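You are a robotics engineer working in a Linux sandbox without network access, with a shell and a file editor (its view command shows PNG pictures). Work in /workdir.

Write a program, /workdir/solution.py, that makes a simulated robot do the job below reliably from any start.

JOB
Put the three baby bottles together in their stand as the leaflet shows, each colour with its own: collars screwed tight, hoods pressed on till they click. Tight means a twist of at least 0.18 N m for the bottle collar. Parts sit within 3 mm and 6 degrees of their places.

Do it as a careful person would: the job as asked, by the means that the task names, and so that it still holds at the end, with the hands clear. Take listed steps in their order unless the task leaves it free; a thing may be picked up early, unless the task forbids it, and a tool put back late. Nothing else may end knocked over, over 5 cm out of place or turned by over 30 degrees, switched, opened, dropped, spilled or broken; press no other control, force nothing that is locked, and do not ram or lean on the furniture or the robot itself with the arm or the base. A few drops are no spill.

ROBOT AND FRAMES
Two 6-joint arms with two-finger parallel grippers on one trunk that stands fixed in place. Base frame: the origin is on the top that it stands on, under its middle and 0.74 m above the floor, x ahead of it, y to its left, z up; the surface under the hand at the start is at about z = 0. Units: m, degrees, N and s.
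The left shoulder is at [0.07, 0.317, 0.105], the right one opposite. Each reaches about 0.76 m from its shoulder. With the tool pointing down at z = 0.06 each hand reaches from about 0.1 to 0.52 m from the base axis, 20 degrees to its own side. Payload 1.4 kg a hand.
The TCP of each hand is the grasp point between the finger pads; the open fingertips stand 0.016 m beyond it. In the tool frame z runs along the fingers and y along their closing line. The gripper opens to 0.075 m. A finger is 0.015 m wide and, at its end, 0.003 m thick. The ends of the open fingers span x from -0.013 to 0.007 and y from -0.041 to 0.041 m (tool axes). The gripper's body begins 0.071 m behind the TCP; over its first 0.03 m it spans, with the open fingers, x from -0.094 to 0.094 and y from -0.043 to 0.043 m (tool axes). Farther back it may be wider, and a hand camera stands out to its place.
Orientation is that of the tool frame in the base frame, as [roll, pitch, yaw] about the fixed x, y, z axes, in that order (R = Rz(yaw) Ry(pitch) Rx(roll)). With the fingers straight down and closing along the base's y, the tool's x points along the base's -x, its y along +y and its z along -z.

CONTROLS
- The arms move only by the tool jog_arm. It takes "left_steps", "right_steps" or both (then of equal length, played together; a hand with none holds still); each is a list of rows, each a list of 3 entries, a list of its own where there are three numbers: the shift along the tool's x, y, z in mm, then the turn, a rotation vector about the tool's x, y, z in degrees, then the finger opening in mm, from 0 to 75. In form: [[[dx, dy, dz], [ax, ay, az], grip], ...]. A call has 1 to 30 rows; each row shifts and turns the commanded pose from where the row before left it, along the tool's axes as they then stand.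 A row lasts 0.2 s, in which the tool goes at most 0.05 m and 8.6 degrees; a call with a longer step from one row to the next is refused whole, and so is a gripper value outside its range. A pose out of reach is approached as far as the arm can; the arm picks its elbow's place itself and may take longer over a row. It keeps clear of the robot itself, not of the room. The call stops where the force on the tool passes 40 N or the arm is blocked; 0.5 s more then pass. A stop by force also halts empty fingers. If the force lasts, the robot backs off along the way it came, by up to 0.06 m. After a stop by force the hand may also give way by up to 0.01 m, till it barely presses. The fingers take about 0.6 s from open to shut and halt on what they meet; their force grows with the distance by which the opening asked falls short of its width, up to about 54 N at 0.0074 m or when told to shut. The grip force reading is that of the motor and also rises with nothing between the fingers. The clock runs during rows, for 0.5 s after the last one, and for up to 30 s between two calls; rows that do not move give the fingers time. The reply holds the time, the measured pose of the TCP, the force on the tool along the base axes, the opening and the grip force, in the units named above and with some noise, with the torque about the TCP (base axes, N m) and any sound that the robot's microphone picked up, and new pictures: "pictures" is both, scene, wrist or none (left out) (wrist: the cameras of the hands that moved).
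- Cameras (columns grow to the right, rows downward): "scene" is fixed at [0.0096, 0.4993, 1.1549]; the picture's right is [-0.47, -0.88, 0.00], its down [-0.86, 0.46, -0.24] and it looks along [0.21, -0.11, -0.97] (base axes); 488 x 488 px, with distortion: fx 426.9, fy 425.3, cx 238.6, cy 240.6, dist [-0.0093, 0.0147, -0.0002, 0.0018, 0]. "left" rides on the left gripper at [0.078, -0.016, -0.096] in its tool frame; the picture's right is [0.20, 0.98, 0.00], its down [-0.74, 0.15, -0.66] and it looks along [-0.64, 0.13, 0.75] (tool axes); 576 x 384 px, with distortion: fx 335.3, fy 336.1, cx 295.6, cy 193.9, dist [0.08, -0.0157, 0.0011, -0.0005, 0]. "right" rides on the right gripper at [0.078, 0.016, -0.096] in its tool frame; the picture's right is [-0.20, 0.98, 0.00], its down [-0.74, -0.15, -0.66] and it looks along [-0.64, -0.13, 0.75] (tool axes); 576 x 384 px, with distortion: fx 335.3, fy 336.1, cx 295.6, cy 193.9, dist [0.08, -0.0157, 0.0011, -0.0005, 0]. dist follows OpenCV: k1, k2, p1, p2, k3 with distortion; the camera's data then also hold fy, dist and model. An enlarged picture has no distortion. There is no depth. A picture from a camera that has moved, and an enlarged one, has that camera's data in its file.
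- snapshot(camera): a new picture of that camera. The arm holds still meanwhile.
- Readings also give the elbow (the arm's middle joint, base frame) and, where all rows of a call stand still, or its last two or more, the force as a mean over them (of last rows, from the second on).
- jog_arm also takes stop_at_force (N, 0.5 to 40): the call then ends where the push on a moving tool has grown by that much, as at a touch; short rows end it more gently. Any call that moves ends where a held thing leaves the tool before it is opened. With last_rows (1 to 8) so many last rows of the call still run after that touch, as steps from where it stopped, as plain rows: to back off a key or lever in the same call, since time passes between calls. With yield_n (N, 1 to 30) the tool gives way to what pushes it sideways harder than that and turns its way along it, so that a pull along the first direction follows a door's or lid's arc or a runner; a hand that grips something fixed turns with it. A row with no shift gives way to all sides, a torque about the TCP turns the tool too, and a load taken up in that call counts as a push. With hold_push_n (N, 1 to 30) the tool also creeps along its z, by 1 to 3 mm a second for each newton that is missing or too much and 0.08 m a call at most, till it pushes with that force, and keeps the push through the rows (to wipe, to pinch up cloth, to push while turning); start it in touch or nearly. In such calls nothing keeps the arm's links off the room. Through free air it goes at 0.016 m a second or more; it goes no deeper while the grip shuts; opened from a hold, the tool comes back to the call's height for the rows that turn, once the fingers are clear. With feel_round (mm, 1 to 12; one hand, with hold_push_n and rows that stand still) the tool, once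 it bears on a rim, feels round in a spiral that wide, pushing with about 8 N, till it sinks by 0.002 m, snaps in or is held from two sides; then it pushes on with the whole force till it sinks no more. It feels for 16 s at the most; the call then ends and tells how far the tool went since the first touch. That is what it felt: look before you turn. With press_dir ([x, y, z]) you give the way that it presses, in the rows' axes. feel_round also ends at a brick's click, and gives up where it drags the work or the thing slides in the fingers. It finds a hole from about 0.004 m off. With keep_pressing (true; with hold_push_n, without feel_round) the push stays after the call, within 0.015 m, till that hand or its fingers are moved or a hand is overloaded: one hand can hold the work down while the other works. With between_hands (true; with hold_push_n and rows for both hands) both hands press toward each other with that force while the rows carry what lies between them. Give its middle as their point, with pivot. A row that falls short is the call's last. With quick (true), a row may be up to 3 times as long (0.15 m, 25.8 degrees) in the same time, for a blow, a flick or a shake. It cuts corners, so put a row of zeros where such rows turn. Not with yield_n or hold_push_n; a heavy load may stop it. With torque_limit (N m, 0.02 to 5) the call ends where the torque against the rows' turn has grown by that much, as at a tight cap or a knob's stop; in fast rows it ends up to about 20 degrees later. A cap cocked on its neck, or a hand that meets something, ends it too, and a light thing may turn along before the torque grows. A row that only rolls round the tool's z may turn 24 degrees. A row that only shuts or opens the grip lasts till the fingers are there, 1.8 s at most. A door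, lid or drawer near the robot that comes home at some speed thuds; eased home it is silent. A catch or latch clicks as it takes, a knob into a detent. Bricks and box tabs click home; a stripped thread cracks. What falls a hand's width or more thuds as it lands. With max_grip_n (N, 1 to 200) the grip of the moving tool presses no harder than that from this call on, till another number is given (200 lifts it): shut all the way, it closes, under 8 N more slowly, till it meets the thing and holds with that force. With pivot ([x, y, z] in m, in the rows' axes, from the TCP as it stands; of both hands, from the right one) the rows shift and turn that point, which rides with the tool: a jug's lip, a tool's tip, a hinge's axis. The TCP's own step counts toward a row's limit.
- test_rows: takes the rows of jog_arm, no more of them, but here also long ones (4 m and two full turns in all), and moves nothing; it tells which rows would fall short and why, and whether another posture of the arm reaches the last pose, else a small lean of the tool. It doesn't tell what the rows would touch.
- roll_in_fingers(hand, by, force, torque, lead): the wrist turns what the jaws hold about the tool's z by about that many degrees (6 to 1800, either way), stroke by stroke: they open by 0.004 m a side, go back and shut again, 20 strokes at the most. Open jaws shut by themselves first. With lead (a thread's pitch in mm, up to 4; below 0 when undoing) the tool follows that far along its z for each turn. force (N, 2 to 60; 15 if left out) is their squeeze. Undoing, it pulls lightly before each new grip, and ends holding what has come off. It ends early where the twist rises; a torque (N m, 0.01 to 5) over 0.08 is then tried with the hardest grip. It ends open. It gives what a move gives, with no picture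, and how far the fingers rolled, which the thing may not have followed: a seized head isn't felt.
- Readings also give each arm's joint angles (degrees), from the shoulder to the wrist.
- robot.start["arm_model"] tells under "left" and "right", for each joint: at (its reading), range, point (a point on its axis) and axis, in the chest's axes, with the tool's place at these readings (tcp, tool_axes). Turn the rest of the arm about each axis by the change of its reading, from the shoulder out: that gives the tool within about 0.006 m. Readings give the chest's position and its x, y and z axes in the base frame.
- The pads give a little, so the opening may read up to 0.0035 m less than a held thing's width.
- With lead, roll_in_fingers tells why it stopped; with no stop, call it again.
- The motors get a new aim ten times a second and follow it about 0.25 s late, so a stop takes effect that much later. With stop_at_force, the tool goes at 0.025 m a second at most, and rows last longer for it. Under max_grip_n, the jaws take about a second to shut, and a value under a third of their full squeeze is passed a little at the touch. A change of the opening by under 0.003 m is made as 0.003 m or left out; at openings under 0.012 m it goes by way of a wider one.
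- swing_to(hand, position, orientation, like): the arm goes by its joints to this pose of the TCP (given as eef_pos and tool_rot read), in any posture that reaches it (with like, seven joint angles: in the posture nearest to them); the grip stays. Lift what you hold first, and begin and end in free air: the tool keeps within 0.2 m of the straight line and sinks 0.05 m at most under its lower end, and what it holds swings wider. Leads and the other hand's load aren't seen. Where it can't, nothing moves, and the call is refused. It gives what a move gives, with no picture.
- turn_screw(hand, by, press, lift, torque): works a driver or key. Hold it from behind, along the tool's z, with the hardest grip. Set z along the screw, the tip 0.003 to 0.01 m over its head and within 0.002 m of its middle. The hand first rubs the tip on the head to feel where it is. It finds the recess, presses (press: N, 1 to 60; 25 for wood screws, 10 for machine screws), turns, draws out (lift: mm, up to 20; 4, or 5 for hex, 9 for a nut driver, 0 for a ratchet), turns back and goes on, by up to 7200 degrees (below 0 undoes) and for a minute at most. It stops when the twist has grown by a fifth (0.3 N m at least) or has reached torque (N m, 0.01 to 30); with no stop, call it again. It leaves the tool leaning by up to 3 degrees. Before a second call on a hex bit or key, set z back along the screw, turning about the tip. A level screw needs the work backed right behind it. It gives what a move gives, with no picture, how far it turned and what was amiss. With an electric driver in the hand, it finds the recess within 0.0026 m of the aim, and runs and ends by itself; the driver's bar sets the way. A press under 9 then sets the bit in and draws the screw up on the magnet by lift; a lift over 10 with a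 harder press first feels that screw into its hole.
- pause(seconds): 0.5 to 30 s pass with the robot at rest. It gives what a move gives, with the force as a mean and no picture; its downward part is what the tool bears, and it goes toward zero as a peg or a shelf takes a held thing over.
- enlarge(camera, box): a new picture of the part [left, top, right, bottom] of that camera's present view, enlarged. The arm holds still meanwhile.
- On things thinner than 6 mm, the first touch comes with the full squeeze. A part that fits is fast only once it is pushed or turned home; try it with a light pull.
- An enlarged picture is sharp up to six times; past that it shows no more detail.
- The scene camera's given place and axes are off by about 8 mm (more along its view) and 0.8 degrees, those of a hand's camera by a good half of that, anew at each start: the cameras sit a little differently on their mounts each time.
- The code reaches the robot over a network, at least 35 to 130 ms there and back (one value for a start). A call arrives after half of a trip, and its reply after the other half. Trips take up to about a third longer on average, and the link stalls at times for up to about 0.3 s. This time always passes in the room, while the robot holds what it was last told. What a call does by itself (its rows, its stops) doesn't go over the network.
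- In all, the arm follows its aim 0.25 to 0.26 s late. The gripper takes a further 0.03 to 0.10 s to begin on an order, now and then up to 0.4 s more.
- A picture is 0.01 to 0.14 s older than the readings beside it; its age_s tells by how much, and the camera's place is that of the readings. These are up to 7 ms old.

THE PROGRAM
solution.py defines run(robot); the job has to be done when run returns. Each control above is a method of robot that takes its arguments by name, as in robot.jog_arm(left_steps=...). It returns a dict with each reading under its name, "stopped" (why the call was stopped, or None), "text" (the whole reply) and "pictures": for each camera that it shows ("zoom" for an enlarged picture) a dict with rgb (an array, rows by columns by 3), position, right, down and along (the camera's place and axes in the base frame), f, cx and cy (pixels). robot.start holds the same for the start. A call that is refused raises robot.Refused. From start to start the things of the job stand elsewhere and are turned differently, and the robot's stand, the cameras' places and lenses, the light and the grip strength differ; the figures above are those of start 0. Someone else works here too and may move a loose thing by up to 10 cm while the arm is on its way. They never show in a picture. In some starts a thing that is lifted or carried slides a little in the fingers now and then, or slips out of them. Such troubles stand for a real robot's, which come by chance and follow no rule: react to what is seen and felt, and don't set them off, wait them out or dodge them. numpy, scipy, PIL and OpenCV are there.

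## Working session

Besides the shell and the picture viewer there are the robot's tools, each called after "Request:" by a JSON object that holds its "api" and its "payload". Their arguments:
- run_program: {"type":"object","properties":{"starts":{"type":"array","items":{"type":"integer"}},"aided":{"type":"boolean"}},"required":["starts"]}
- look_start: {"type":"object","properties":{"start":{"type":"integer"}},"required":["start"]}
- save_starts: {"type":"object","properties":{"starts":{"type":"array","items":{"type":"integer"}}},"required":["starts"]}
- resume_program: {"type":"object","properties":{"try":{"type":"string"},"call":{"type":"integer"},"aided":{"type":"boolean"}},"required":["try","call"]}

Start 0 reads:
time_s: 0.0
left_eef_pos: [0.1572, 0.537, 0.13]
left_tool_rot: [-179.8, -0.6, -179.4]
left_ft_force: [0.4, 0.3, -0.5]
left_ft_torque: [0.01, -0.01, 0.03]
left_opening: 0.0751
left_gripper_force: 0.0
left_joint angles: [-59.0, 1.3, 0.0, 102.3, 76.9, 90.4, -58.4]
left_elbow: [0.0732, 0.3221, 0.3691]
right_eef_pos: [0.399, -0.2968, 0.131]
right_tool_rot: [179.6, 0.3, 179.5]
right_ft_force: [-0.4, 0.7, -0.7]
right_ft_torque: [-0.01, 0.0, 0.03]
right_opening: 0.0751
right_gripper_force: 0.0
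right_joint angles: [0.2, 24.8, 0.0, 72.8, 82.0, 89.6, 0.7]
right_elbow: [0.191, -0.2991, 0.345]
chest position: [-0.0001, 0.0001, 0.105]
chest axes: [[1.0, 0.0, 0.0], [0.0, 1.0, 0.0], [0.0, 0.0, 1.0]]
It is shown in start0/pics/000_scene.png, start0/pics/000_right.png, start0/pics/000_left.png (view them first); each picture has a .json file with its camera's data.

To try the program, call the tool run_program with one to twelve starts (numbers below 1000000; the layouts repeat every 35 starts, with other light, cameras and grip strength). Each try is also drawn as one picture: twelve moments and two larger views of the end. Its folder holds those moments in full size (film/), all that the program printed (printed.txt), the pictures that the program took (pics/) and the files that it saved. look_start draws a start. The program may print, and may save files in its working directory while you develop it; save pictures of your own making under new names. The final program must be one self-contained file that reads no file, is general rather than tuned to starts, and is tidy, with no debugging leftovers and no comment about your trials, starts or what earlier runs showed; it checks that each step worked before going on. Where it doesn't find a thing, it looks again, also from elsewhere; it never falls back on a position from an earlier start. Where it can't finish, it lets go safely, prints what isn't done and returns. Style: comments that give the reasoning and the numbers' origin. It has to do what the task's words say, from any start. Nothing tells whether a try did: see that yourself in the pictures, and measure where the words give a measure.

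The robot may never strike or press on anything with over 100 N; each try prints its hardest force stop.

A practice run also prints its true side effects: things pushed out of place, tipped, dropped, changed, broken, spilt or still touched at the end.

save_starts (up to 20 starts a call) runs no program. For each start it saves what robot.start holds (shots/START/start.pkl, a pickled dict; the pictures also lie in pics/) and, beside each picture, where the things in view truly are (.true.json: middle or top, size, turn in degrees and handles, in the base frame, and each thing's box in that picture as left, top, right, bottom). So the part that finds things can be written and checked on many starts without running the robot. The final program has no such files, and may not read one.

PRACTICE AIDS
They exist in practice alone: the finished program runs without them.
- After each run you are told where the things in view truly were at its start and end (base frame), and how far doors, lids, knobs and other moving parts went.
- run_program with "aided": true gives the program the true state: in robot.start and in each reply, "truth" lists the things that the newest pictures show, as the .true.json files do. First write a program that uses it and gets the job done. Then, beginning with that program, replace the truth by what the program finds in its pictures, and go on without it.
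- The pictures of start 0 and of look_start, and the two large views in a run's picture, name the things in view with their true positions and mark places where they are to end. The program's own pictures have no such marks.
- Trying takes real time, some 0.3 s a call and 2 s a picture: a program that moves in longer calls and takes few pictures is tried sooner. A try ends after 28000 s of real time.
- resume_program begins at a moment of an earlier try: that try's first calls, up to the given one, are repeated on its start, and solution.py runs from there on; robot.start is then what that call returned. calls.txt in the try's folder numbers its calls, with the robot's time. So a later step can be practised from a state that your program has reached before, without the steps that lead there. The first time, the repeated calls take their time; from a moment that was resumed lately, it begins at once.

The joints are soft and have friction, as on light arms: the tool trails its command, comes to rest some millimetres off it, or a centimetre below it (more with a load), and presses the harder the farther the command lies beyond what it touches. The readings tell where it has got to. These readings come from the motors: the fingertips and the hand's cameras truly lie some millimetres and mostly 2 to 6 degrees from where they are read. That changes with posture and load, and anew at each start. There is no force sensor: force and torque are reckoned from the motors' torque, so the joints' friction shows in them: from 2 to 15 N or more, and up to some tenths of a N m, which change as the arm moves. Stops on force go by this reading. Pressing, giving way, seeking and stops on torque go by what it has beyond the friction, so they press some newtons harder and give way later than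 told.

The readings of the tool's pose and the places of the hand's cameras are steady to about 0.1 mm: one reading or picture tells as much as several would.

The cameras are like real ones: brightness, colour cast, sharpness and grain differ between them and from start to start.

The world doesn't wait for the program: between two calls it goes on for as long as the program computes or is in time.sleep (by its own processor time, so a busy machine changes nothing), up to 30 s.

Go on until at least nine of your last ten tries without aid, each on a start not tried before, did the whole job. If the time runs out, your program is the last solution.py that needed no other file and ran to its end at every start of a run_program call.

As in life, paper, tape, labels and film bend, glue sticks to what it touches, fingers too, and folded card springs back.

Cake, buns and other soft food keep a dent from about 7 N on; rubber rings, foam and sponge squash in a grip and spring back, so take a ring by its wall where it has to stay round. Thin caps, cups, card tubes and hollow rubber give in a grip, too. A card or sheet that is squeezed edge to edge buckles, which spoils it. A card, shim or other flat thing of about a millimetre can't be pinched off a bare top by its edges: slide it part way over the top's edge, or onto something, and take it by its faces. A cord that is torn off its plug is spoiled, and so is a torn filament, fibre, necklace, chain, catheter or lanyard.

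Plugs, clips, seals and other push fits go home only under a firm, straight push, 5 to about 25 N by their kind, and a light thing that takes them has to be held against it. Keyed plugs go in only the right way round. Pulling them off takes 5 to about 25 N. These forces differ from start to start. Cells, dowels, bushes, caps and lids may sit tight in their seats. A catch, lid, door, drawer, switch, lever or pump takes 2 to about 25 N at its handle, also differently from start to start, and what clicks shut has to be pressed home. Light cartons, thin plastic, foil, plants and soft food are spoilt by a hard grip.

```bash
cd /workdir; ls -laR . | head -50; cat start0/pics/*.json; nproc; free -g; python3 -c "import sys; print(sys.version)"; pip list 2>/dev/null
```

```text
.:
total 16
drwxr-xr-x  4 agent agent 4096 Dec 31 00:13 .
drwxr-xr-x 22 root  root  4096 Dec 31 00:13 ..
drwxr-xr-x  2 agent agent 4096 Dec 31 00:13 pics
drwxr-xr-x  3 agent agent 4096 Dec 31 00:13 start0

./pics:
total 8
drwxr-xr-x 2 agent agent 4096 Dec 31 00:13 .
drwxr-xr-x 4 agent agent 4096 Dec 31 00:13 ..

./start0:
total 12
drwxr-xr-x 3 agent agent 4096 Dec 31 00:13 .
drwxr-xr-x 4 agent agent 4096 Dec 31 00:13 ..
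drwxr-xr-x 2 agent agent 4096 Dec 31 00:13 pics

./start0/pics:
total 908
drwxr-xr-x 2 agent agent   4096 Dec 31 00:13 .
drwxr-xr-x 3 agent agent   4096 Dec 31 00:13 ..
-rw-r--r-- 1 agent agent    274 Jan  1  1970 000_left.json
-rw-r--r-- 1 agent agent 333005 Jan  1  1970 000_left.png
-rw-r--r-- 1 agent agent    275 Jan  1  1970 000_right.json
-rw-r--r-- 1 agent agent 226829 Jan  1  1970 000_right.png
-rw-r--r-- 1 agent agent    277 Jan  1  1970 000_scene.json
-rw-r--r-- 1 agent agent 341400 Jan  1  1970 000_scene.png
{"position": [0.0808, 0.5196, 0.2256], "right": [-0.2121, 0.9773, -0.0011], "down": [0.7433, 0.162, 0.649], "along": [0.6344, 0.1368, -0.7608], "f": 335.3, "cx": 295.6, "cy": 193.9, "fy": 336.1, "dist": [0.08, -0.0157, 0.0011, -0.0005, 0], "model": "radial", "age_s": 0.045}{"position": [0.3192, -0.2814, 0.2271], "right": [0.2111, 0.9774, 0.0091], "down": [0.7331, -0.1645, 0.66], "along": [0.6466, -0.1326, -0.7512], "f": 335.3, "cx": 295.6, "cy": 193.9, "fy": 336.1, "dist": [0.08, -0.0157, 0.0011, -0.0005, 0], "model": "radial", "age_s": 0.036}{"position": [0.0096, 0.4993, 1.1549], "right": [-0.4694, -0.883, 0.0], "down": [-0.8568, 0.4554, -0.2418], "along": [0.2135, -0.1135, -0.9703], "f": 426.9, "cx": 238.6, "cy": 240.6, "fy": 425.3, "dist": [-0.0093, 0.0147, -0.0002, 0.0018, 0], "model": "radial", "age_s": 0.033}2
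               total        used        free      shared  buff/cache   available
Mem:               3           0           3           0           0           3
Swap:              0           0           0
3.13.15 (main, Aug  5 2026, 12:25:43) [GCC 15.3.0]
```

View /workdir/start0/pics/000_scene.png

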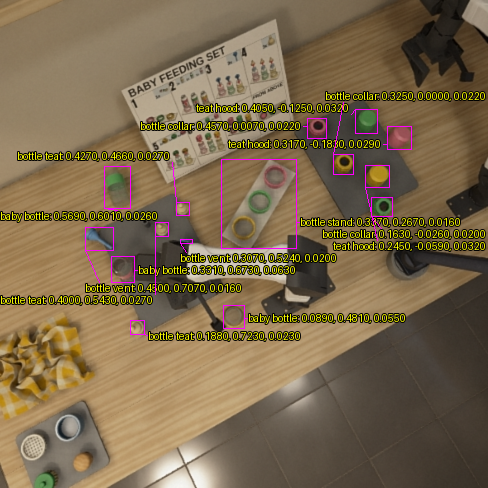

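View /workdir/start0/pics/000_right.png

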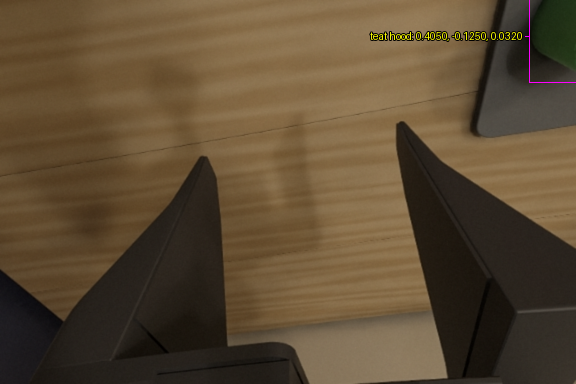

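View /workdir/start0/pics/000_left.png

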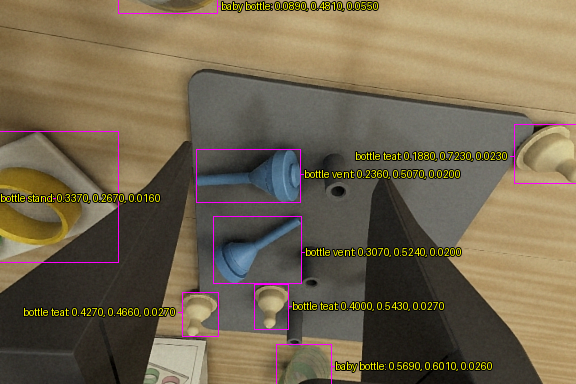

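Request:
{"api": "save_starts", "payload": {"starts": [0,1,2,3,4,5,6,7,8,9,10,11,12,13,14,15,16,17,18,19]}}

```text
shots/0: start.pkl, pics/000_scene.true.json, pics/000_right.true.json, pics/000_left.true.json
shots/1: start.pkl, pics/000_scene.true.json, pics/000_right.true.json, pics/000_left.true.json
shots/2: start.pkl, pics/000_scene.true.json, pics/000_right.true.json, pics/000_left.true.json
shots/3: start.pkl, pics/000_scene.true.json, pics/000_right.true.json, pics/000_left.true.json
shots/4: start.pkl, pics/000_scene.true.json, pics/000_right.true.json, pics/000_left.true.json
shots/5: start.pkl, pics/000_scene.true.json, pics/000_right.true.json, pics/000_left.true.json
shots/6: start.pkl, pics/000_scene.true.json, pics/000_right.true.json, pics/000_left.true.json
shots/7: start.pkl, pics/000_scene.true.json, pics/000_right.true.json, pics/000_left.true.json
shots/8: start.pkl, pics/000_scene.true.json, pics/000_right.true.json, pics/000_left.true.json
shots/9: start.pkl, pics/000_scene.true.json, pics/000_right.true.json, pics/000_left.true.json
shots/10: start.pkl, pics/000_scene.true.json, pics/000_right.true.json, pics/000_left.true.json
shots/11: start.pkl, pics/000_scene.true.json, pics/000_right.true.json, pics/000_left.true.json
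shots/12: start.pkl, pics/000_scene.true.json, pics/000_right.true.json, pics/000_left.true.json
shots/13: start.pkl, pics/000_scene.true.json, pics/000_right.true.json, pics/000_left.true.json
shots/14: start.pkl, pics/000_scene.true.json, pics/000_right.true.json, pics/000_left.true.json
shots/15: start.pkl, pics/000_scene.true.json, pics/000_right.true.json, pics/000_left.true.json
shots/16: start.pkl, pics/000_scene.true.json, pics/000_right.true.json, pics/000_left.true.json
shots/17: start.pkl, pics/000_scene.true.json, pics/000_right.true.json, pics/000_left.true.json
shots/18: start.pkl, pics/000_scene.true.json, pics/000_right.true.json, pics/000_left.true.json
shots/19: start.pkl, pics/000_scene.true.json, pics/000_right.true.json, pics/000_left.true.json
```

```bash
cd /workdir; python3 -c "
import numpy, scipy, cv2, PIL
print(numpy.__version__, scipy.__version__, cv2.__version__, PIL.__version__)"; which gcc g++ cc; python3 -c "import torch" ; python3 -c "import sklearn"; python3 -c "import matplotlib"; python3 -c "import mujoco"; python3 -c "import numba"; lscpu | head -30; df -h /workdir /tmp
```

```text
2.3.5 1.16.1 4.12.0 12.3.0
Filesystem      Size  Used Avail Use% Mounted on
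/dev/vda        252G  1.4G   80G   2% /
/dev/vda        252G  1.4G   80G   2% /which: no gcc in (/usr/local/sbin:/usr/local/bin:/usr/sbin:/usr/bin:/sbin:/bin)
which: no g++ in (/usr/local/sbin:/usr/local/bin:/usr/sbin:/usr/bin:/sbin:/bin)
which: no cc in (/usr/local/sbin:/usr/local/bin:/usr/sbin:/usr/bin:/sbin:/bin)
Traceback (most recent call last):
  File "<string>", line 1, in <module>
    import torch
ModuleNotFoundError: No module named 'torch'
Traceback (most recent call last):
  File "<string>", line 1, in <module>
    import sklearn
ModuleNotFoundError: No module named 'sklearn'
Traceback (most recent call last):
  File "<string>", line 1, in <module>
    import matplotlib
ModuleNotFoundError: No module named 'matplotlib'
Traceback (most recent call last):
  File "<string>", line 1, in <module>
    import numba
ModuleNotFoundError: No module named 'numba'
bash: lscpu: command not found
```

Request:
{"api": "save_starts", "payload": {"starts": [20,21,22,23,24,25,26,27,28,29,30,31,32,33,34]}}

```text
shots/20: start.pkl, pics/000_scene.true.json, pics/000_right.true.json, pics/000_left.true.json
shots/21: start.pkl, pics/000_scene.true.json, pics/000_right.true.json, pics/000_left.true.json
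shots/22: start.pkl, pics/000_scene.true.json, pics/000_right.true.json, pics/000_left.true.json
shots/23: start.pkl, pics/000_scene.true.json, pics/000_right.true.json, pics/000_left.true.json
shots/24: start.pkl, pics/000_scene.true.json, pics/000_right.true.json, pics/000_left.true.json
shots/25: start.pkl, pics/000_scene.true.json, pics/000_right.true.json, pics/000_left.true.json
shots/26: start.pkl, pics/000_scene.true.json, pics/000_right.true.json, pics/000_left.true.json
shots/27: start.pkl, pics/000_scene.true.json, pics/000_right.true.json, pics/000_left.true.json
shots/28: start.pkl, pics/000_scene.true.json, pics/000_right.true.json, pics/000_left.true.json
shots/29: start.pkl, pics/000_scene.true.json, pics/000_right.true.json, pics/000_left.true.json
shots/30: start.pkl, pics/000_scene.true.json, pics/000_right.true.json, pics/000_left.true.json
shots/31: start.pkl, pics/000_scene.true.json, pics/000_right.true.json, pics/000_left.true.json
shots/32: start.pkl, pics/000_scene.true.json, pics/000_right.true.json, pics/000_left.true.json
shots/33: start.pkl, pics/000_scene.true.json, pics/000_right.true.json, pics/000_left.true.json
shots/34: start.pkl, pics/000_scene.true.json, pics/000_right.true.json, pics/000_left.true.json
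```

```bash
cd /workdir; ls -R shots/0; cat shots/0/pics/000_scene.true.json; echo; python3 -c "
import pickle
s=pickle.load(open('shots/0/start.pkl','rb'))
for k,v in s.items():
    if k=='pictures':
        for c,p in v.items():
            print(c,{a:(b if a!='rgb' else b.shape) for a,b in p.items()})
    else: print(k,repr(v))
"
```

```text
shots/0:
pics
start.pkl

shots/0/pics:
000_left.json
000_left.png
000_left.true.json
000_right.json
000_right.png
000_right.true.json
000_scene.json
000_scene.png
000_scene.true.json
{"time_s": 0.0, "things": [{"name": "bottle stand", "centre": [0.337, 0.267, 0.016], "size": [0.27, 0.09, 0.031], "yaw": 121.0, "tilt": 0, "foot_top_z": [0.0, 0.031], "box": [221, 159, 296, 248]}, {"name": "baby bottle", "centre": [0.331, 0.673, 0.063], "size": [0.052, 0.052, 0.11], "yaw": 135.0, "tilt": 0, "foot_top_z": [0.008, 0.118], "box": [111, 256, 134, 282]}, {"name": "bottle vent", "centre": [0.236, 0.507, 0.02], "size": [0.037, 0.037, 0.083], "yaw": -145.0, "tilt": 78, "foot_top_z": [-0.014, 0.055]}, {"name": "bottle teat", "centre": [0.188, 0.723, 0.023], "size": [0.037, 0.037, 0.037], "yaw": -23.0, "tilt": 14, "foot_top_z": [-0.001, 0.047], "box": [130, 320, 144, 334]}, {"name": "baby bottle", "centre": [0.569, 0.601, 0.026], "size": [0.052, 0.052, 0.11], "yaw": 82.0, "tilt": 90, "foot_top_z": [-0.011, 0.062], "box": [104, 166, 130, 208]}, {"name": "bottle vent", "centre": [0.307, 0.524, 0.02], "size": [0.037, 0.037, 0.083], "yaw": 27.0, "tilt": 78, "foot_top_z": [-0.014, 0.055], "box": [180, 239, 192, 243]}, {"name": "bottle teat", "centre": [0.427, 0.466, 0.027], "size": [0.037, 0.037, 0.037], "yaw": 158.0, "tilt": 0, "foot_top_z": [0.008, 0.045], "box": [176, 202, 189, 215]}, {"name": "baby bottle", "centre": [0.089, 0.481, 0.055], "size":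 [0.052, 0.052, 0.11], "yaw": -1.0, "tilt": 0, "foot_top_z": [0.0, 0.11], "box": [223, 305, 244, 328]}, {"name": "bottle vent", "centre": [0.45, 0.707, 0.016], "size": [0.037, 0.037, 0.083], "yaw": 119.0, "tilt": 85, "foot_top_z": [-0.007, 0.038], "box": [85, 227, 113, 250]}, {"name": "bottle teat", "centre": [0.4, 0.543, 0.027], "size": [0.037, 0.037, 0.037], "yaw": -141.0, "tilt": 0, "foot_top_z": [0.008, 0.045], "box": [155, 222, 168, 236]}, {"name": "bottle collar", "centre": [0.457, 0.007, 0.022], "size": [0.052, 0.052, 0.027], "yaw": -13.0, "tilt": 0, "foot_top_z": [0.008, 0.035], "box": [307, 118, 326, 138]}, {"name": "teat hood", "centre": [0.317, -0.183, 0.029], "size": [0.052, 0.052, 0.047], "yaw": 140.0, "tilt": 13, "foot_top_z": [-0.002, 0.059], "box": [387, 126, 411, 149]}, {"name": "bottle collar", "centre": [0.163, -0.026, 0.02], "size": [0.052, 0.052, 0.027], "yaw": 31.0, "tilt": 17, "foot_top_z": [-0.003, 0.044], "box": [371, 197, 392, 216]}, {"name": "teat hood", "centre": [0.405, -0.125, 0.032], "size": [0.052, 0.052, 0.047], "yaw": -81.0, "tilt": 0, "foot_top_z": [0.008, 0.055], "box": [355, 109, 377, 133]}, {"name": "bottle collar", "centre": [0.325, 0.0, 0.022], "size": [0.052, 0.052, 0.027], "yaw": -107.0, "tilt": 0, "foot_top_z": [0.008, 0.035], "box": [333, 154, 353, 174]}, {"name": "teat hood", "centre": [0.245, -0.059, 0.032], "size": [0.052, 0.052, 0.047], "yaw": -102.0, "tilt": 0, "foot_top_z": [0.008, 0.055], "box": [365, 165, 389, 187]}]}
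stopped None
text 'time_s: 0.0\nleft_eef_pos: [0.1572, 0.537, 0.13]\nleft_tool_rot: [-179.8, -0.6, -179.4]\nleft_ft_force: [0.4, 0.3, -0.5]\nleft_ft_torque: [0.01, -0.01, 0.03]\nleft_opening: 0.0751\nleft_gripper_force: 0.0\nleft_joint angles: [-59.0, 1.3, 0.0, 102.3, 76.9, 90.4, -58.4]\nleft_elbow: [0.0732, 0.3221, 0.3691]\nright_eef_pos: [0.399, -0.2968, 0.131]\nright_tool_rot: [179.6, 0.3, 179.5]\nright_ft_force: [-0.4, 0.7, -0.7]\nright_ft_torque: [-0.01, 0.0, 0.03]\nright_opening: 0.0751\nright_gripper_force: 0.0\nright_joint angles: [0.2, 24.8, 0.0, 72.8, 82.0, 89.6, 0.7]\nright_elbow: [0.191, -0.2991, 0.345]\nchest position: [-0.0001, 0.0001, 0.105]\nchest axes: [[1.0, 0.0, 0.0], [0.0, 1.0, 0.0], [0.0, 0.0, 1.0]]'
time_s 0.0
left_eef_pos [0.1572, 0.537, 0.13]
left_tool_rot [-179.8, -0.6, -179.4]
left_ft_force [0.4, 0.3, -0.5]
left_ft_torque [0.01, -0.01, 0.03]
left_opening 0.0751
left_gripper_force 0.0
left_joint angles [-59.0, 1.3, 0.0, 102.3, 76.9, 90.4, -58.4]
left_elbow [0.0732, 0.3221, 0.3691]
right_eef_pos [0.399, -0.2968, 0.131]
right_tool_rot [179.6, 0.3, 179.5]
right_ft_force [-0.4, 0.7, -0.7]
right_ft_torque [-0.01, 0.0, 0.03]
right_opening 0.0751
right_gripper_force 0.0
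right_joint angles [0.2, 24.8, 0.0, 72.8, 82.0, 89.6, 0.7]
right_elbow [0.191, -0.2991, 0.345]
chest position [-0.0001, 0.0001, 0.105]
chest axes [[1.0, 0.0, 0.0], [0.0, 1.0, 0.0], [0.0, 0.0, 1.0]]
scene {'position': array([0.0096, 0.4993, 1.1549]), 'right': array([-0.4694, -0.883 ,  0.    ]), 'down': array([-0.8568,  0.4554, -0.2418]), 'along': array([ 0.2135, -0.1135, -0.9703]), 'f': 426.9, 'cx': 238.6, 'cy': 240.6, 'fy': 425.3, 'dist': array([-0.0093,  0.0147, -0.0002,  0.0018,  0.    ]), 'model': 'radial', 'age_s': 0.033, 'rgb': (488, 488, 3)}
right {'position': array([ 0.3192, -0.2814,  0.2271]), 'right': array([0.2111, 0.9774, 0.0091]), 'down': array([ 0.7331, -0.1645,  0.66  ]), 'along': array([ 0.6466, -0.1326, -0.7512]), 'f': 335.3, 'cx': 295.6, 'cy': 193.9, 'fy': 336.1, 'dist': array([ 0.08  , -0.0157,  0.0011, -0.0005,  0.    ]), 'model': 'radial', 'age_s': 0.036, 'rgb': (384, 576, 3)}
left {'position': array([0.0808, 0.5196, 0.2256]), 'right': array([-0.2121,  0.9773, -0.0011]), 'down': array([0.7433, 0.162 , 0.649 ]), 'along': array([ 0.6344,  0.1368, -0.7608]), 'f': 335.3, 'cx': 295.6, 'cy': 193.9, 'fy': 336.1, 'dist': array([ 0.08  , -0.0157,  0.0011, -0.0005,  0.    ]), 'model': 'radial', 'age_s': 0.045, 'rgb': (384, 576, 3)}
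arm_model {'left': {'at': [-59.02, 1.28, 0.0, 102.26, 76.95, 90.43, -58.44], 'range': [[-148.0, 173.0], [-88.0, 118.0], [0.0, 0.0], [2.0, 175.0], [-88.0, 88.0], [2.0, 178.0], [-118.0, 118.0]], 'point': [[0.06, 0.3, -0.0409], [0.0703, 0.3171, 0.0], [0.0703, 0.3171, 0.0], [0.0733, 0.3222, 0.264], [0.2032, 0.5384, 0.2649], [0.2232, 0.5718, 0.1906], [0.2024, 0.5378, 0.1556]], 'axis': [[0.0, 0.0, -1.0], [-0.8574, 0.5147, 0.0], [0.0, 0.0, 0.0], [-0.8574, 0.5147, 0.0], [-0.8574, 0.5147, 0.0], [0.5147, 0.8573, -0.0086], [0.0109, 0.0035, 0.9999]], 'slides': [False, False, False, False, False, False, False], 'tcp': [0.157, 0.5369, 0.0251], 'tool_axes': [[-0.9999, -0.0102, 0.0109], [-0.0102, 0.9999, -0.0034], [-0.0109, -0.0035, -0.9999]]}, 'right': {'at': [0.25, 24.85, 0.0, 72.82, 82.05, 89.57, 0.7], 'range': [[-148.0, 173.0], [-88.0, 118.0], [0.0, 0.0], [2.0, 175.0], [-88.0, 88.0], [2.0, 178.0], [-118.0, 118.0]], 'point': [[0.06, -0.3, -0.0409], [0.08, -0.2999, 0.0], [0.08, -0.2999, 0.0], [0.1909, -0.2994, 0.2396], [0.4417, -0.2983, 0.2664], [0.4816, -0.2982, 0.1926], [0.4423, -0.2981, 0.1571]], 'axis': [[0.0, 0.0, 1.0], [-0.0043, 1.0, 0.0], [0.0, 0.0, 0.0], [-0.0043, 1.0, 0.0], [-0.0043, 1.0, 0.0], [-1.0, -0.0043, -0.0049], [0.0049, 0.0075, -1.0]], 'slides': [False, False, False, False, False, False, False], 'tcp': [0.3989, -0.2968, 0.0259], 'tool_axes': [[-1.0, 0.0079, -0.0048], [0.0078, 0.9999, 0.0075], [0.0049, 0.0075, -1.0]]}}
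```

```bash
cd /workdir; mkdir -p v dev; cat > dev/mont.py <<'E'
import sys, cv2, numpy as np
def mont(files, out, cols=3, scale=1.0, labels=None):
    ims=[cv2.imread(f) if isinstance(f,str) else f for f in files]
    ims=[cv2.resize(i,None,fx=scale,fy=scale,interpolation=cv2.INTER_CUBIC if scale>1 else cv2.INTER_AREA) for i in ims]
    h=max(i.shape[0] for i in ims); w=max(i.shape[1] for i in ims)
    rows=(len(ims)+cols-1)//cols
    M=np.zeros((rows*h,cols*w,3),np.uint8)
    for k,i in enumerate(ims):
        r,c=divmod(k,cols); M[r*h:r*h+i.shape[0],c*w:c*w+i.shape[1]]=i
        lab = labels[k] if labels else (files[k][-34:] if isinstance(files[k],str) else '')
        cv2.putText(M,lab,(c*w+3,r*h+12),0,0.4,(0,255,255),1)
    cv2.imwrite(out,M)
if __name__=='__main__':
    mont(sys.argv[4:],sys.argv[1],int(sys.argv[2]),float(sys.argv[3]))
E
python3 dev/mont.py v/a.png 3 1 shots/{0,1,2,3,4,5,6,7,8}/pics/000_scene.png; python3 dev/mont.py v/b.png 3 1 shots/{9,10,11,12,13,14,15,16,17}/pics/000_scene.png
cat > solution.py <<'E'
def run(robot):
    for box in ([115,15,295,185],[115,70,215,185],[195,15,295,130],[80,160,200,290],[290,90,440,240],[215,150,305,255]):
        r=robot.enlarge(camera="scene",box=box)
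        print(r['text'], {k:(v if k!='rgb' else v.shape) for k,v in r['pictures']['zoom'].items()})
    r=robot.enlarge(camera="left",box=[180,130,330,345])
    print(r['text'], {k:(v if k!='rgb' else v.shape) for k,v in r['pictures']['zoom'].items()})
E
```

```text
(no output)
```

View /workdir/v/a.png

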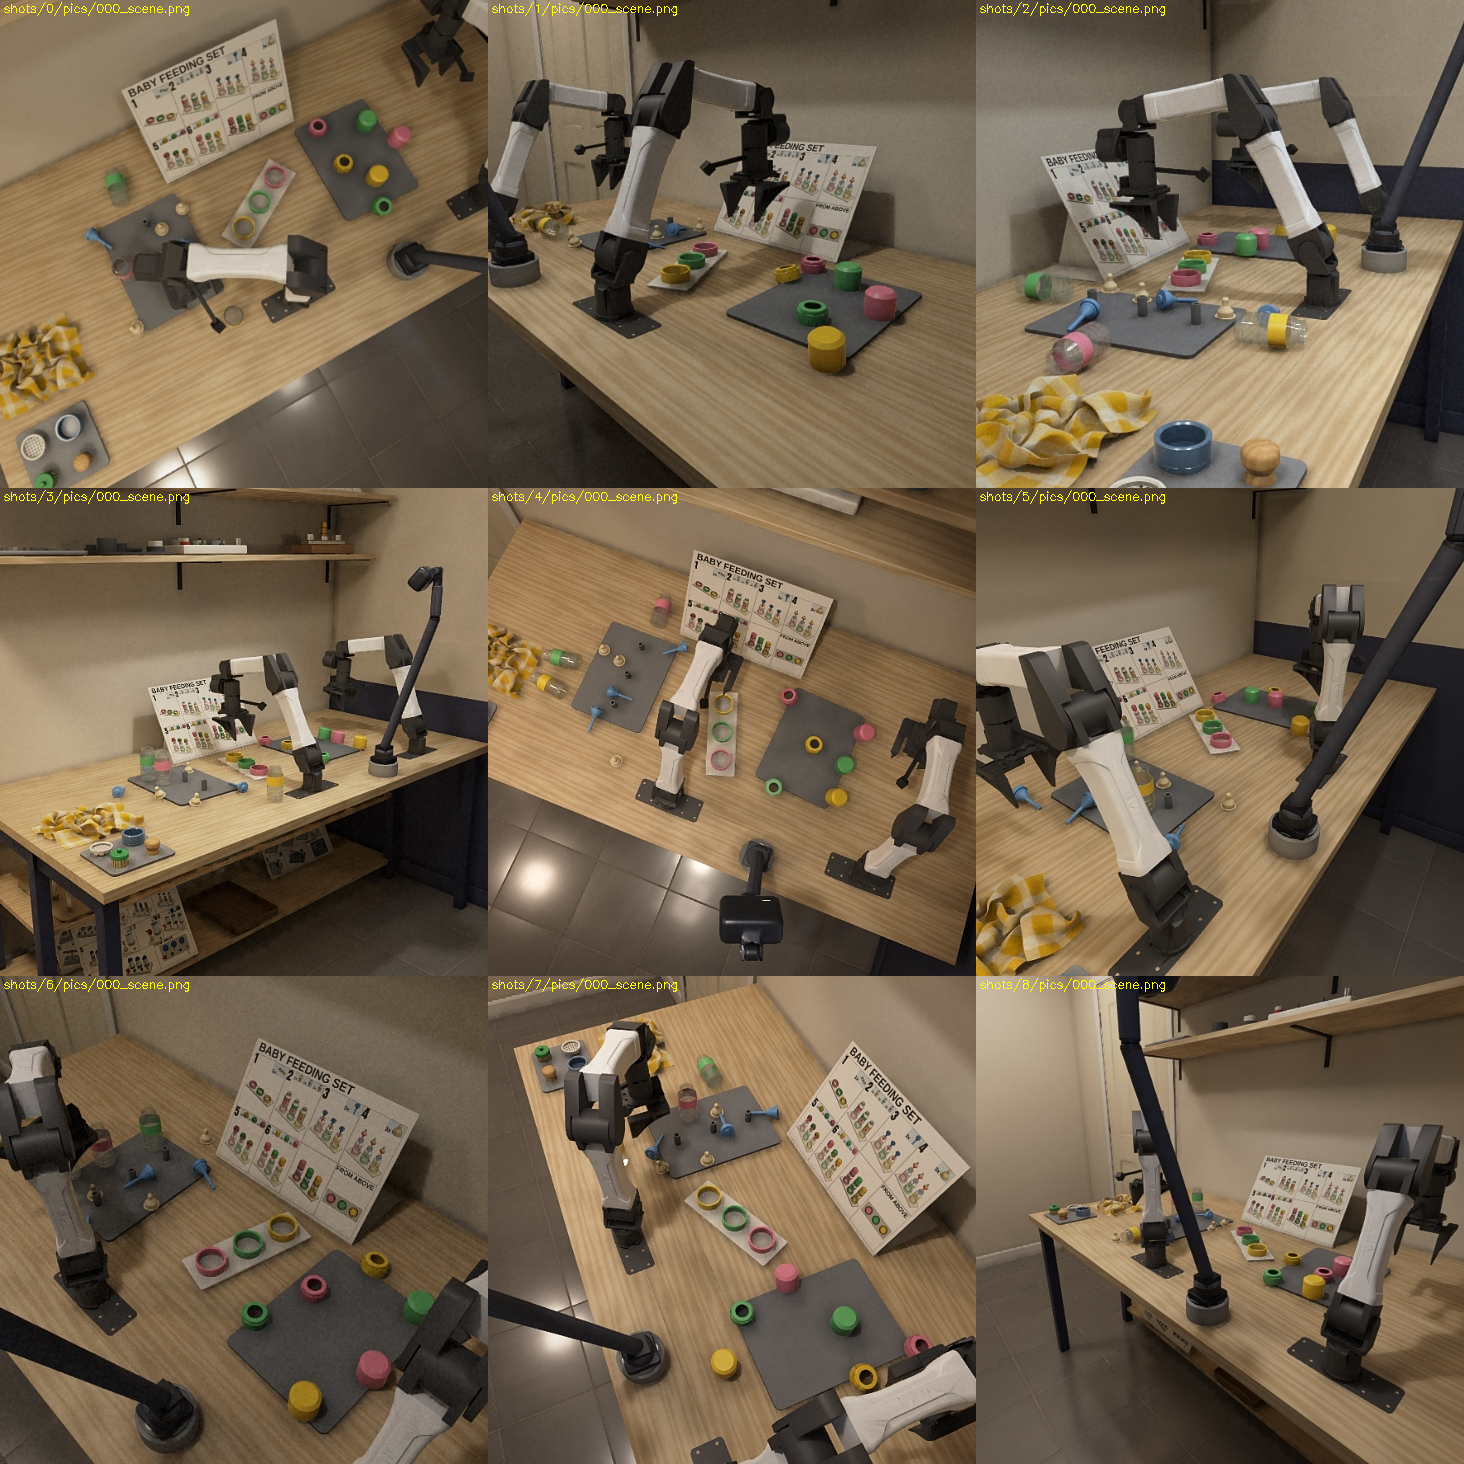

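Request:
{"api": "run_program", "payload": {"starts": [0]}}

```text
start 0: the program ran to its end; ended at 0 s after 7 calls; force stops 0; side effects: none; picture: runs/003_start0/film.png
truly, at the start (base frame, m): bottle stand middle [0.337, 0.267, 0.016], turned 121.0 degrees; baby bottle middle [0.331, 0.673, 0.063], turned 135.0 degrees; bottle vent middle [0.236, 0.507, 0.02], turned -145.0 degrees; bottle teat middle [0.188, 0.723, 0.023], turned -23.0 degrees; baby bottle middle [0.569, 0.601, 0.026], turned 82.0 degrees; bottle vent middle [0.307, 0.524, 0.02], turned 27.0 degrees; bottle teat middle [0.427, 0.466, 0.027], turned 158.0 degrees; baby bottle middle [0.089, 0.481, 0.055], turned -1.0 degrees; bottle vent middle [0.45, 0.707, 0.016], turned 119.0 degrees; bottle teat middle [0.4, 0.543, 0.027], turned -141.0 degrees; bottle collar middle [0.457, 0.007, 0.022], turned -13.0 degrees; teat hood middle [0.317, -0.183, 0.029], turned 140.0 degrees; bottle collar middle [0.163, -0.026, 0.02], turned 31.0 degrees; teat hood middle [0.405, -0.125, 0.032], turned -81.0 degrees; bottle collar middle [0.325, 0.0, 0.022], turned -107.0 degrees; teat hood middle [0.245, -0.059, 0.032], turned -102.0 degrees
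truly, at the end (base frame, m): bottle stand middle [0.337, 0.267, 0.016], turned 121.0 degrees; baby bottle middle [0.331, 0.673, 0.063], turned 135.0 degrees; bottle vent middle [0.236, 0.507, 0.02], turned -145.0 degrees; bottle teat middle [0.188, 0.723, 0.023], turned -23.0 degrees; baby bottle middle [0.569, 0.601, 0.026], turned 82.0 degrees; bottle vent middle [0.307, 0.524, 0.02], turned 27.0 degrees; bottle teat middle [0.427, 0.466, 0.027], turned 158.0 degrees; baby bottle middle [0.089, 0.481, 0.055], turned -1.0 degrees; bottle vent middle [0.45, 0.707, 0.016], turned 119.0 degrees; bottle teat middle [0.4, 0.543, 0.027], turned -141.0 degrees; bottle collar middle [0.457, 0.007, 0.022], turned -13.0 degrees; teat hood middle [0.317, -0.183, 0.029], turned 140.0 degrees; bottle collar middle [0.163, -0.026, 0.02], turned 31.0 degrees; teat hood middle [0.405, -0.125, 0.032], turned -81.0 degrees; bottle collar middle [0.325, 0.0, 0.022], turned -107.0 degrees; teat hood middle [0.245, -0.059, 0.032], turned -102.0 degrees
2.70 times; it has an f, cx and cy of its own {'position': array([0.0096, 0.4993, 1.1549]), 'right': array([-0.4694, -0.883 ,  0.    ]), 'down': array([-0.8568,  0.4554, -0.2418]), 'along': array([ 0.2135, -0.1135, -0.9703]), 'f': 1153.9, 'cx': 335.5, 'cy': 626.0, 'age_s': 0.04, 'rgb': (488, 488, 3)}
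4.21 times; it has an f, cx and cy of its own {'position': array([0.0096, 0.4993, 1.1549]), 'right': array([-0.4694, -0.883 ,  0.    ]), 'down': array([-0.8568,  0.4554, -0.2418]), 'along': array([ 0.2135, -0.1135, -0.9703]), 'f': 1799.3, 'cx': 555.1, 'cy': 723.2, 'age_s': 0.043, 'rgb': (488, 488, 3)}
4.21 times; it has an f, cx and cy of its own {'position': array([0.0096, 0.4993, 1.1549]), 'right': array([-0.4694, -0.883 ,  0.    ]), 'down': array([-0.8568,  0.4554, -0.2418]), 'along': array([ 0.2135, -0.1135, -0.9703]), 'f': 1799.3, 'cx': 217.7, 'cy': 956.0, 'age_s': 0.023, 'rgb': (488, 488, 3)}
3.73 times; it has an f, cx and cy of its own {'position': array([0.0096, 0.4993, 1.1549]), 'right': array([-0.4694, -0.883 ,  0.    ]), 'down': array([-0.8568,  0.4554, -0.2418]), 'along': array([ 0.2135, -0.1135, -0.9703]), 'f': 1593.1, 'cx': 612.8, 'cy': 302.5, 'age_s': 0.027, 'rgb': (488, 488, 3)}
3.24 times; it has an f, cx and cy of its own {'position': array([0.0096, 0.4993, 1.1549]), 'right': array([-0.4694, -0.883 ,  0.    ]), 'down': array([-0.8568,  0.4554, -0.2418]), 'along': array([ 0.2135, -0.1135, -0.9703]), 'f': 1382.9, 'cx': -165.1, 'cy': 489.7, 'age_s': 0.053, 'rgb': (488, 488, 3)}
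4.63 times; it has an f, cx and cy of its own {'position': array([0.0096, 0.4993, 1.1549]), 'right': array([-0.4694, -0.883 ,  0.    ]), 'down': array([-0.8568,  0.4554, -0.2418]), 'along': array([ 0.2135, -0.1135, -0.9703]), 'f': 1974.5, 'cx': 145.3, 'cy': 420.9, 'age_s': 0.023, 'rgb': (488, 488, 3)}
1.81 times; it has an f, cx and cy of its own {'position': array([0.0807, 0.5196, 0.2257]), 'right': array([-0.2126,  0.9772, -0.0011]), 'down': array([0.7435, 0.1625, 0.6487]), 'along': array([ 0.6341,  0.1371, -0.7611]), 'f': 608.2, 'cx': 360.4, 'cy': 115.2, 'age_s': 0.038, 'rgb': (384, 576, 3)}
```

```bash
cd /workdir; ls -R runs/003_start0; cat runs/003_start0/calls.txt; python3 dev/mont.py v/a.png 3 1.3 $(ls runs/003_start0/pics/*zoom*.png | head -6)
```

```text
runs/003_start0:
calls.txt
film
film.png
pics
printed.txt
solution.py

runs/003_start0/film:
00_0s.png
01_0s.png
02_0s.png
03_0s.png
04_0s.png
05_0s.png
06_0s.png
07_0s.png
08_0s.png
09_0s.png
10_0s.png
11_0s.png

runs/003_start0/pics:
000_left.json
000_left.png
000_right.json
000_right.png
000_scene.json
000_scene.png
001_zoom.json
001_zoom.png
002_zoom.json
002_zoom.png
003_zoom.json
003_zoom.png
004_zoom.json
004_zoom.png
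005_zoom.json
005_zoom.png
006_zoom.json
006_zoom.png
007_zoom.json
007_zoom.png
1 0.0 s enlarge
2 0.1 s enlarge
3 0.2 s enlarge
4 0.3 s enlarge
5 0.3 s enlarge
6 0.4 s enlarge
7 0.5 s enlarge
```

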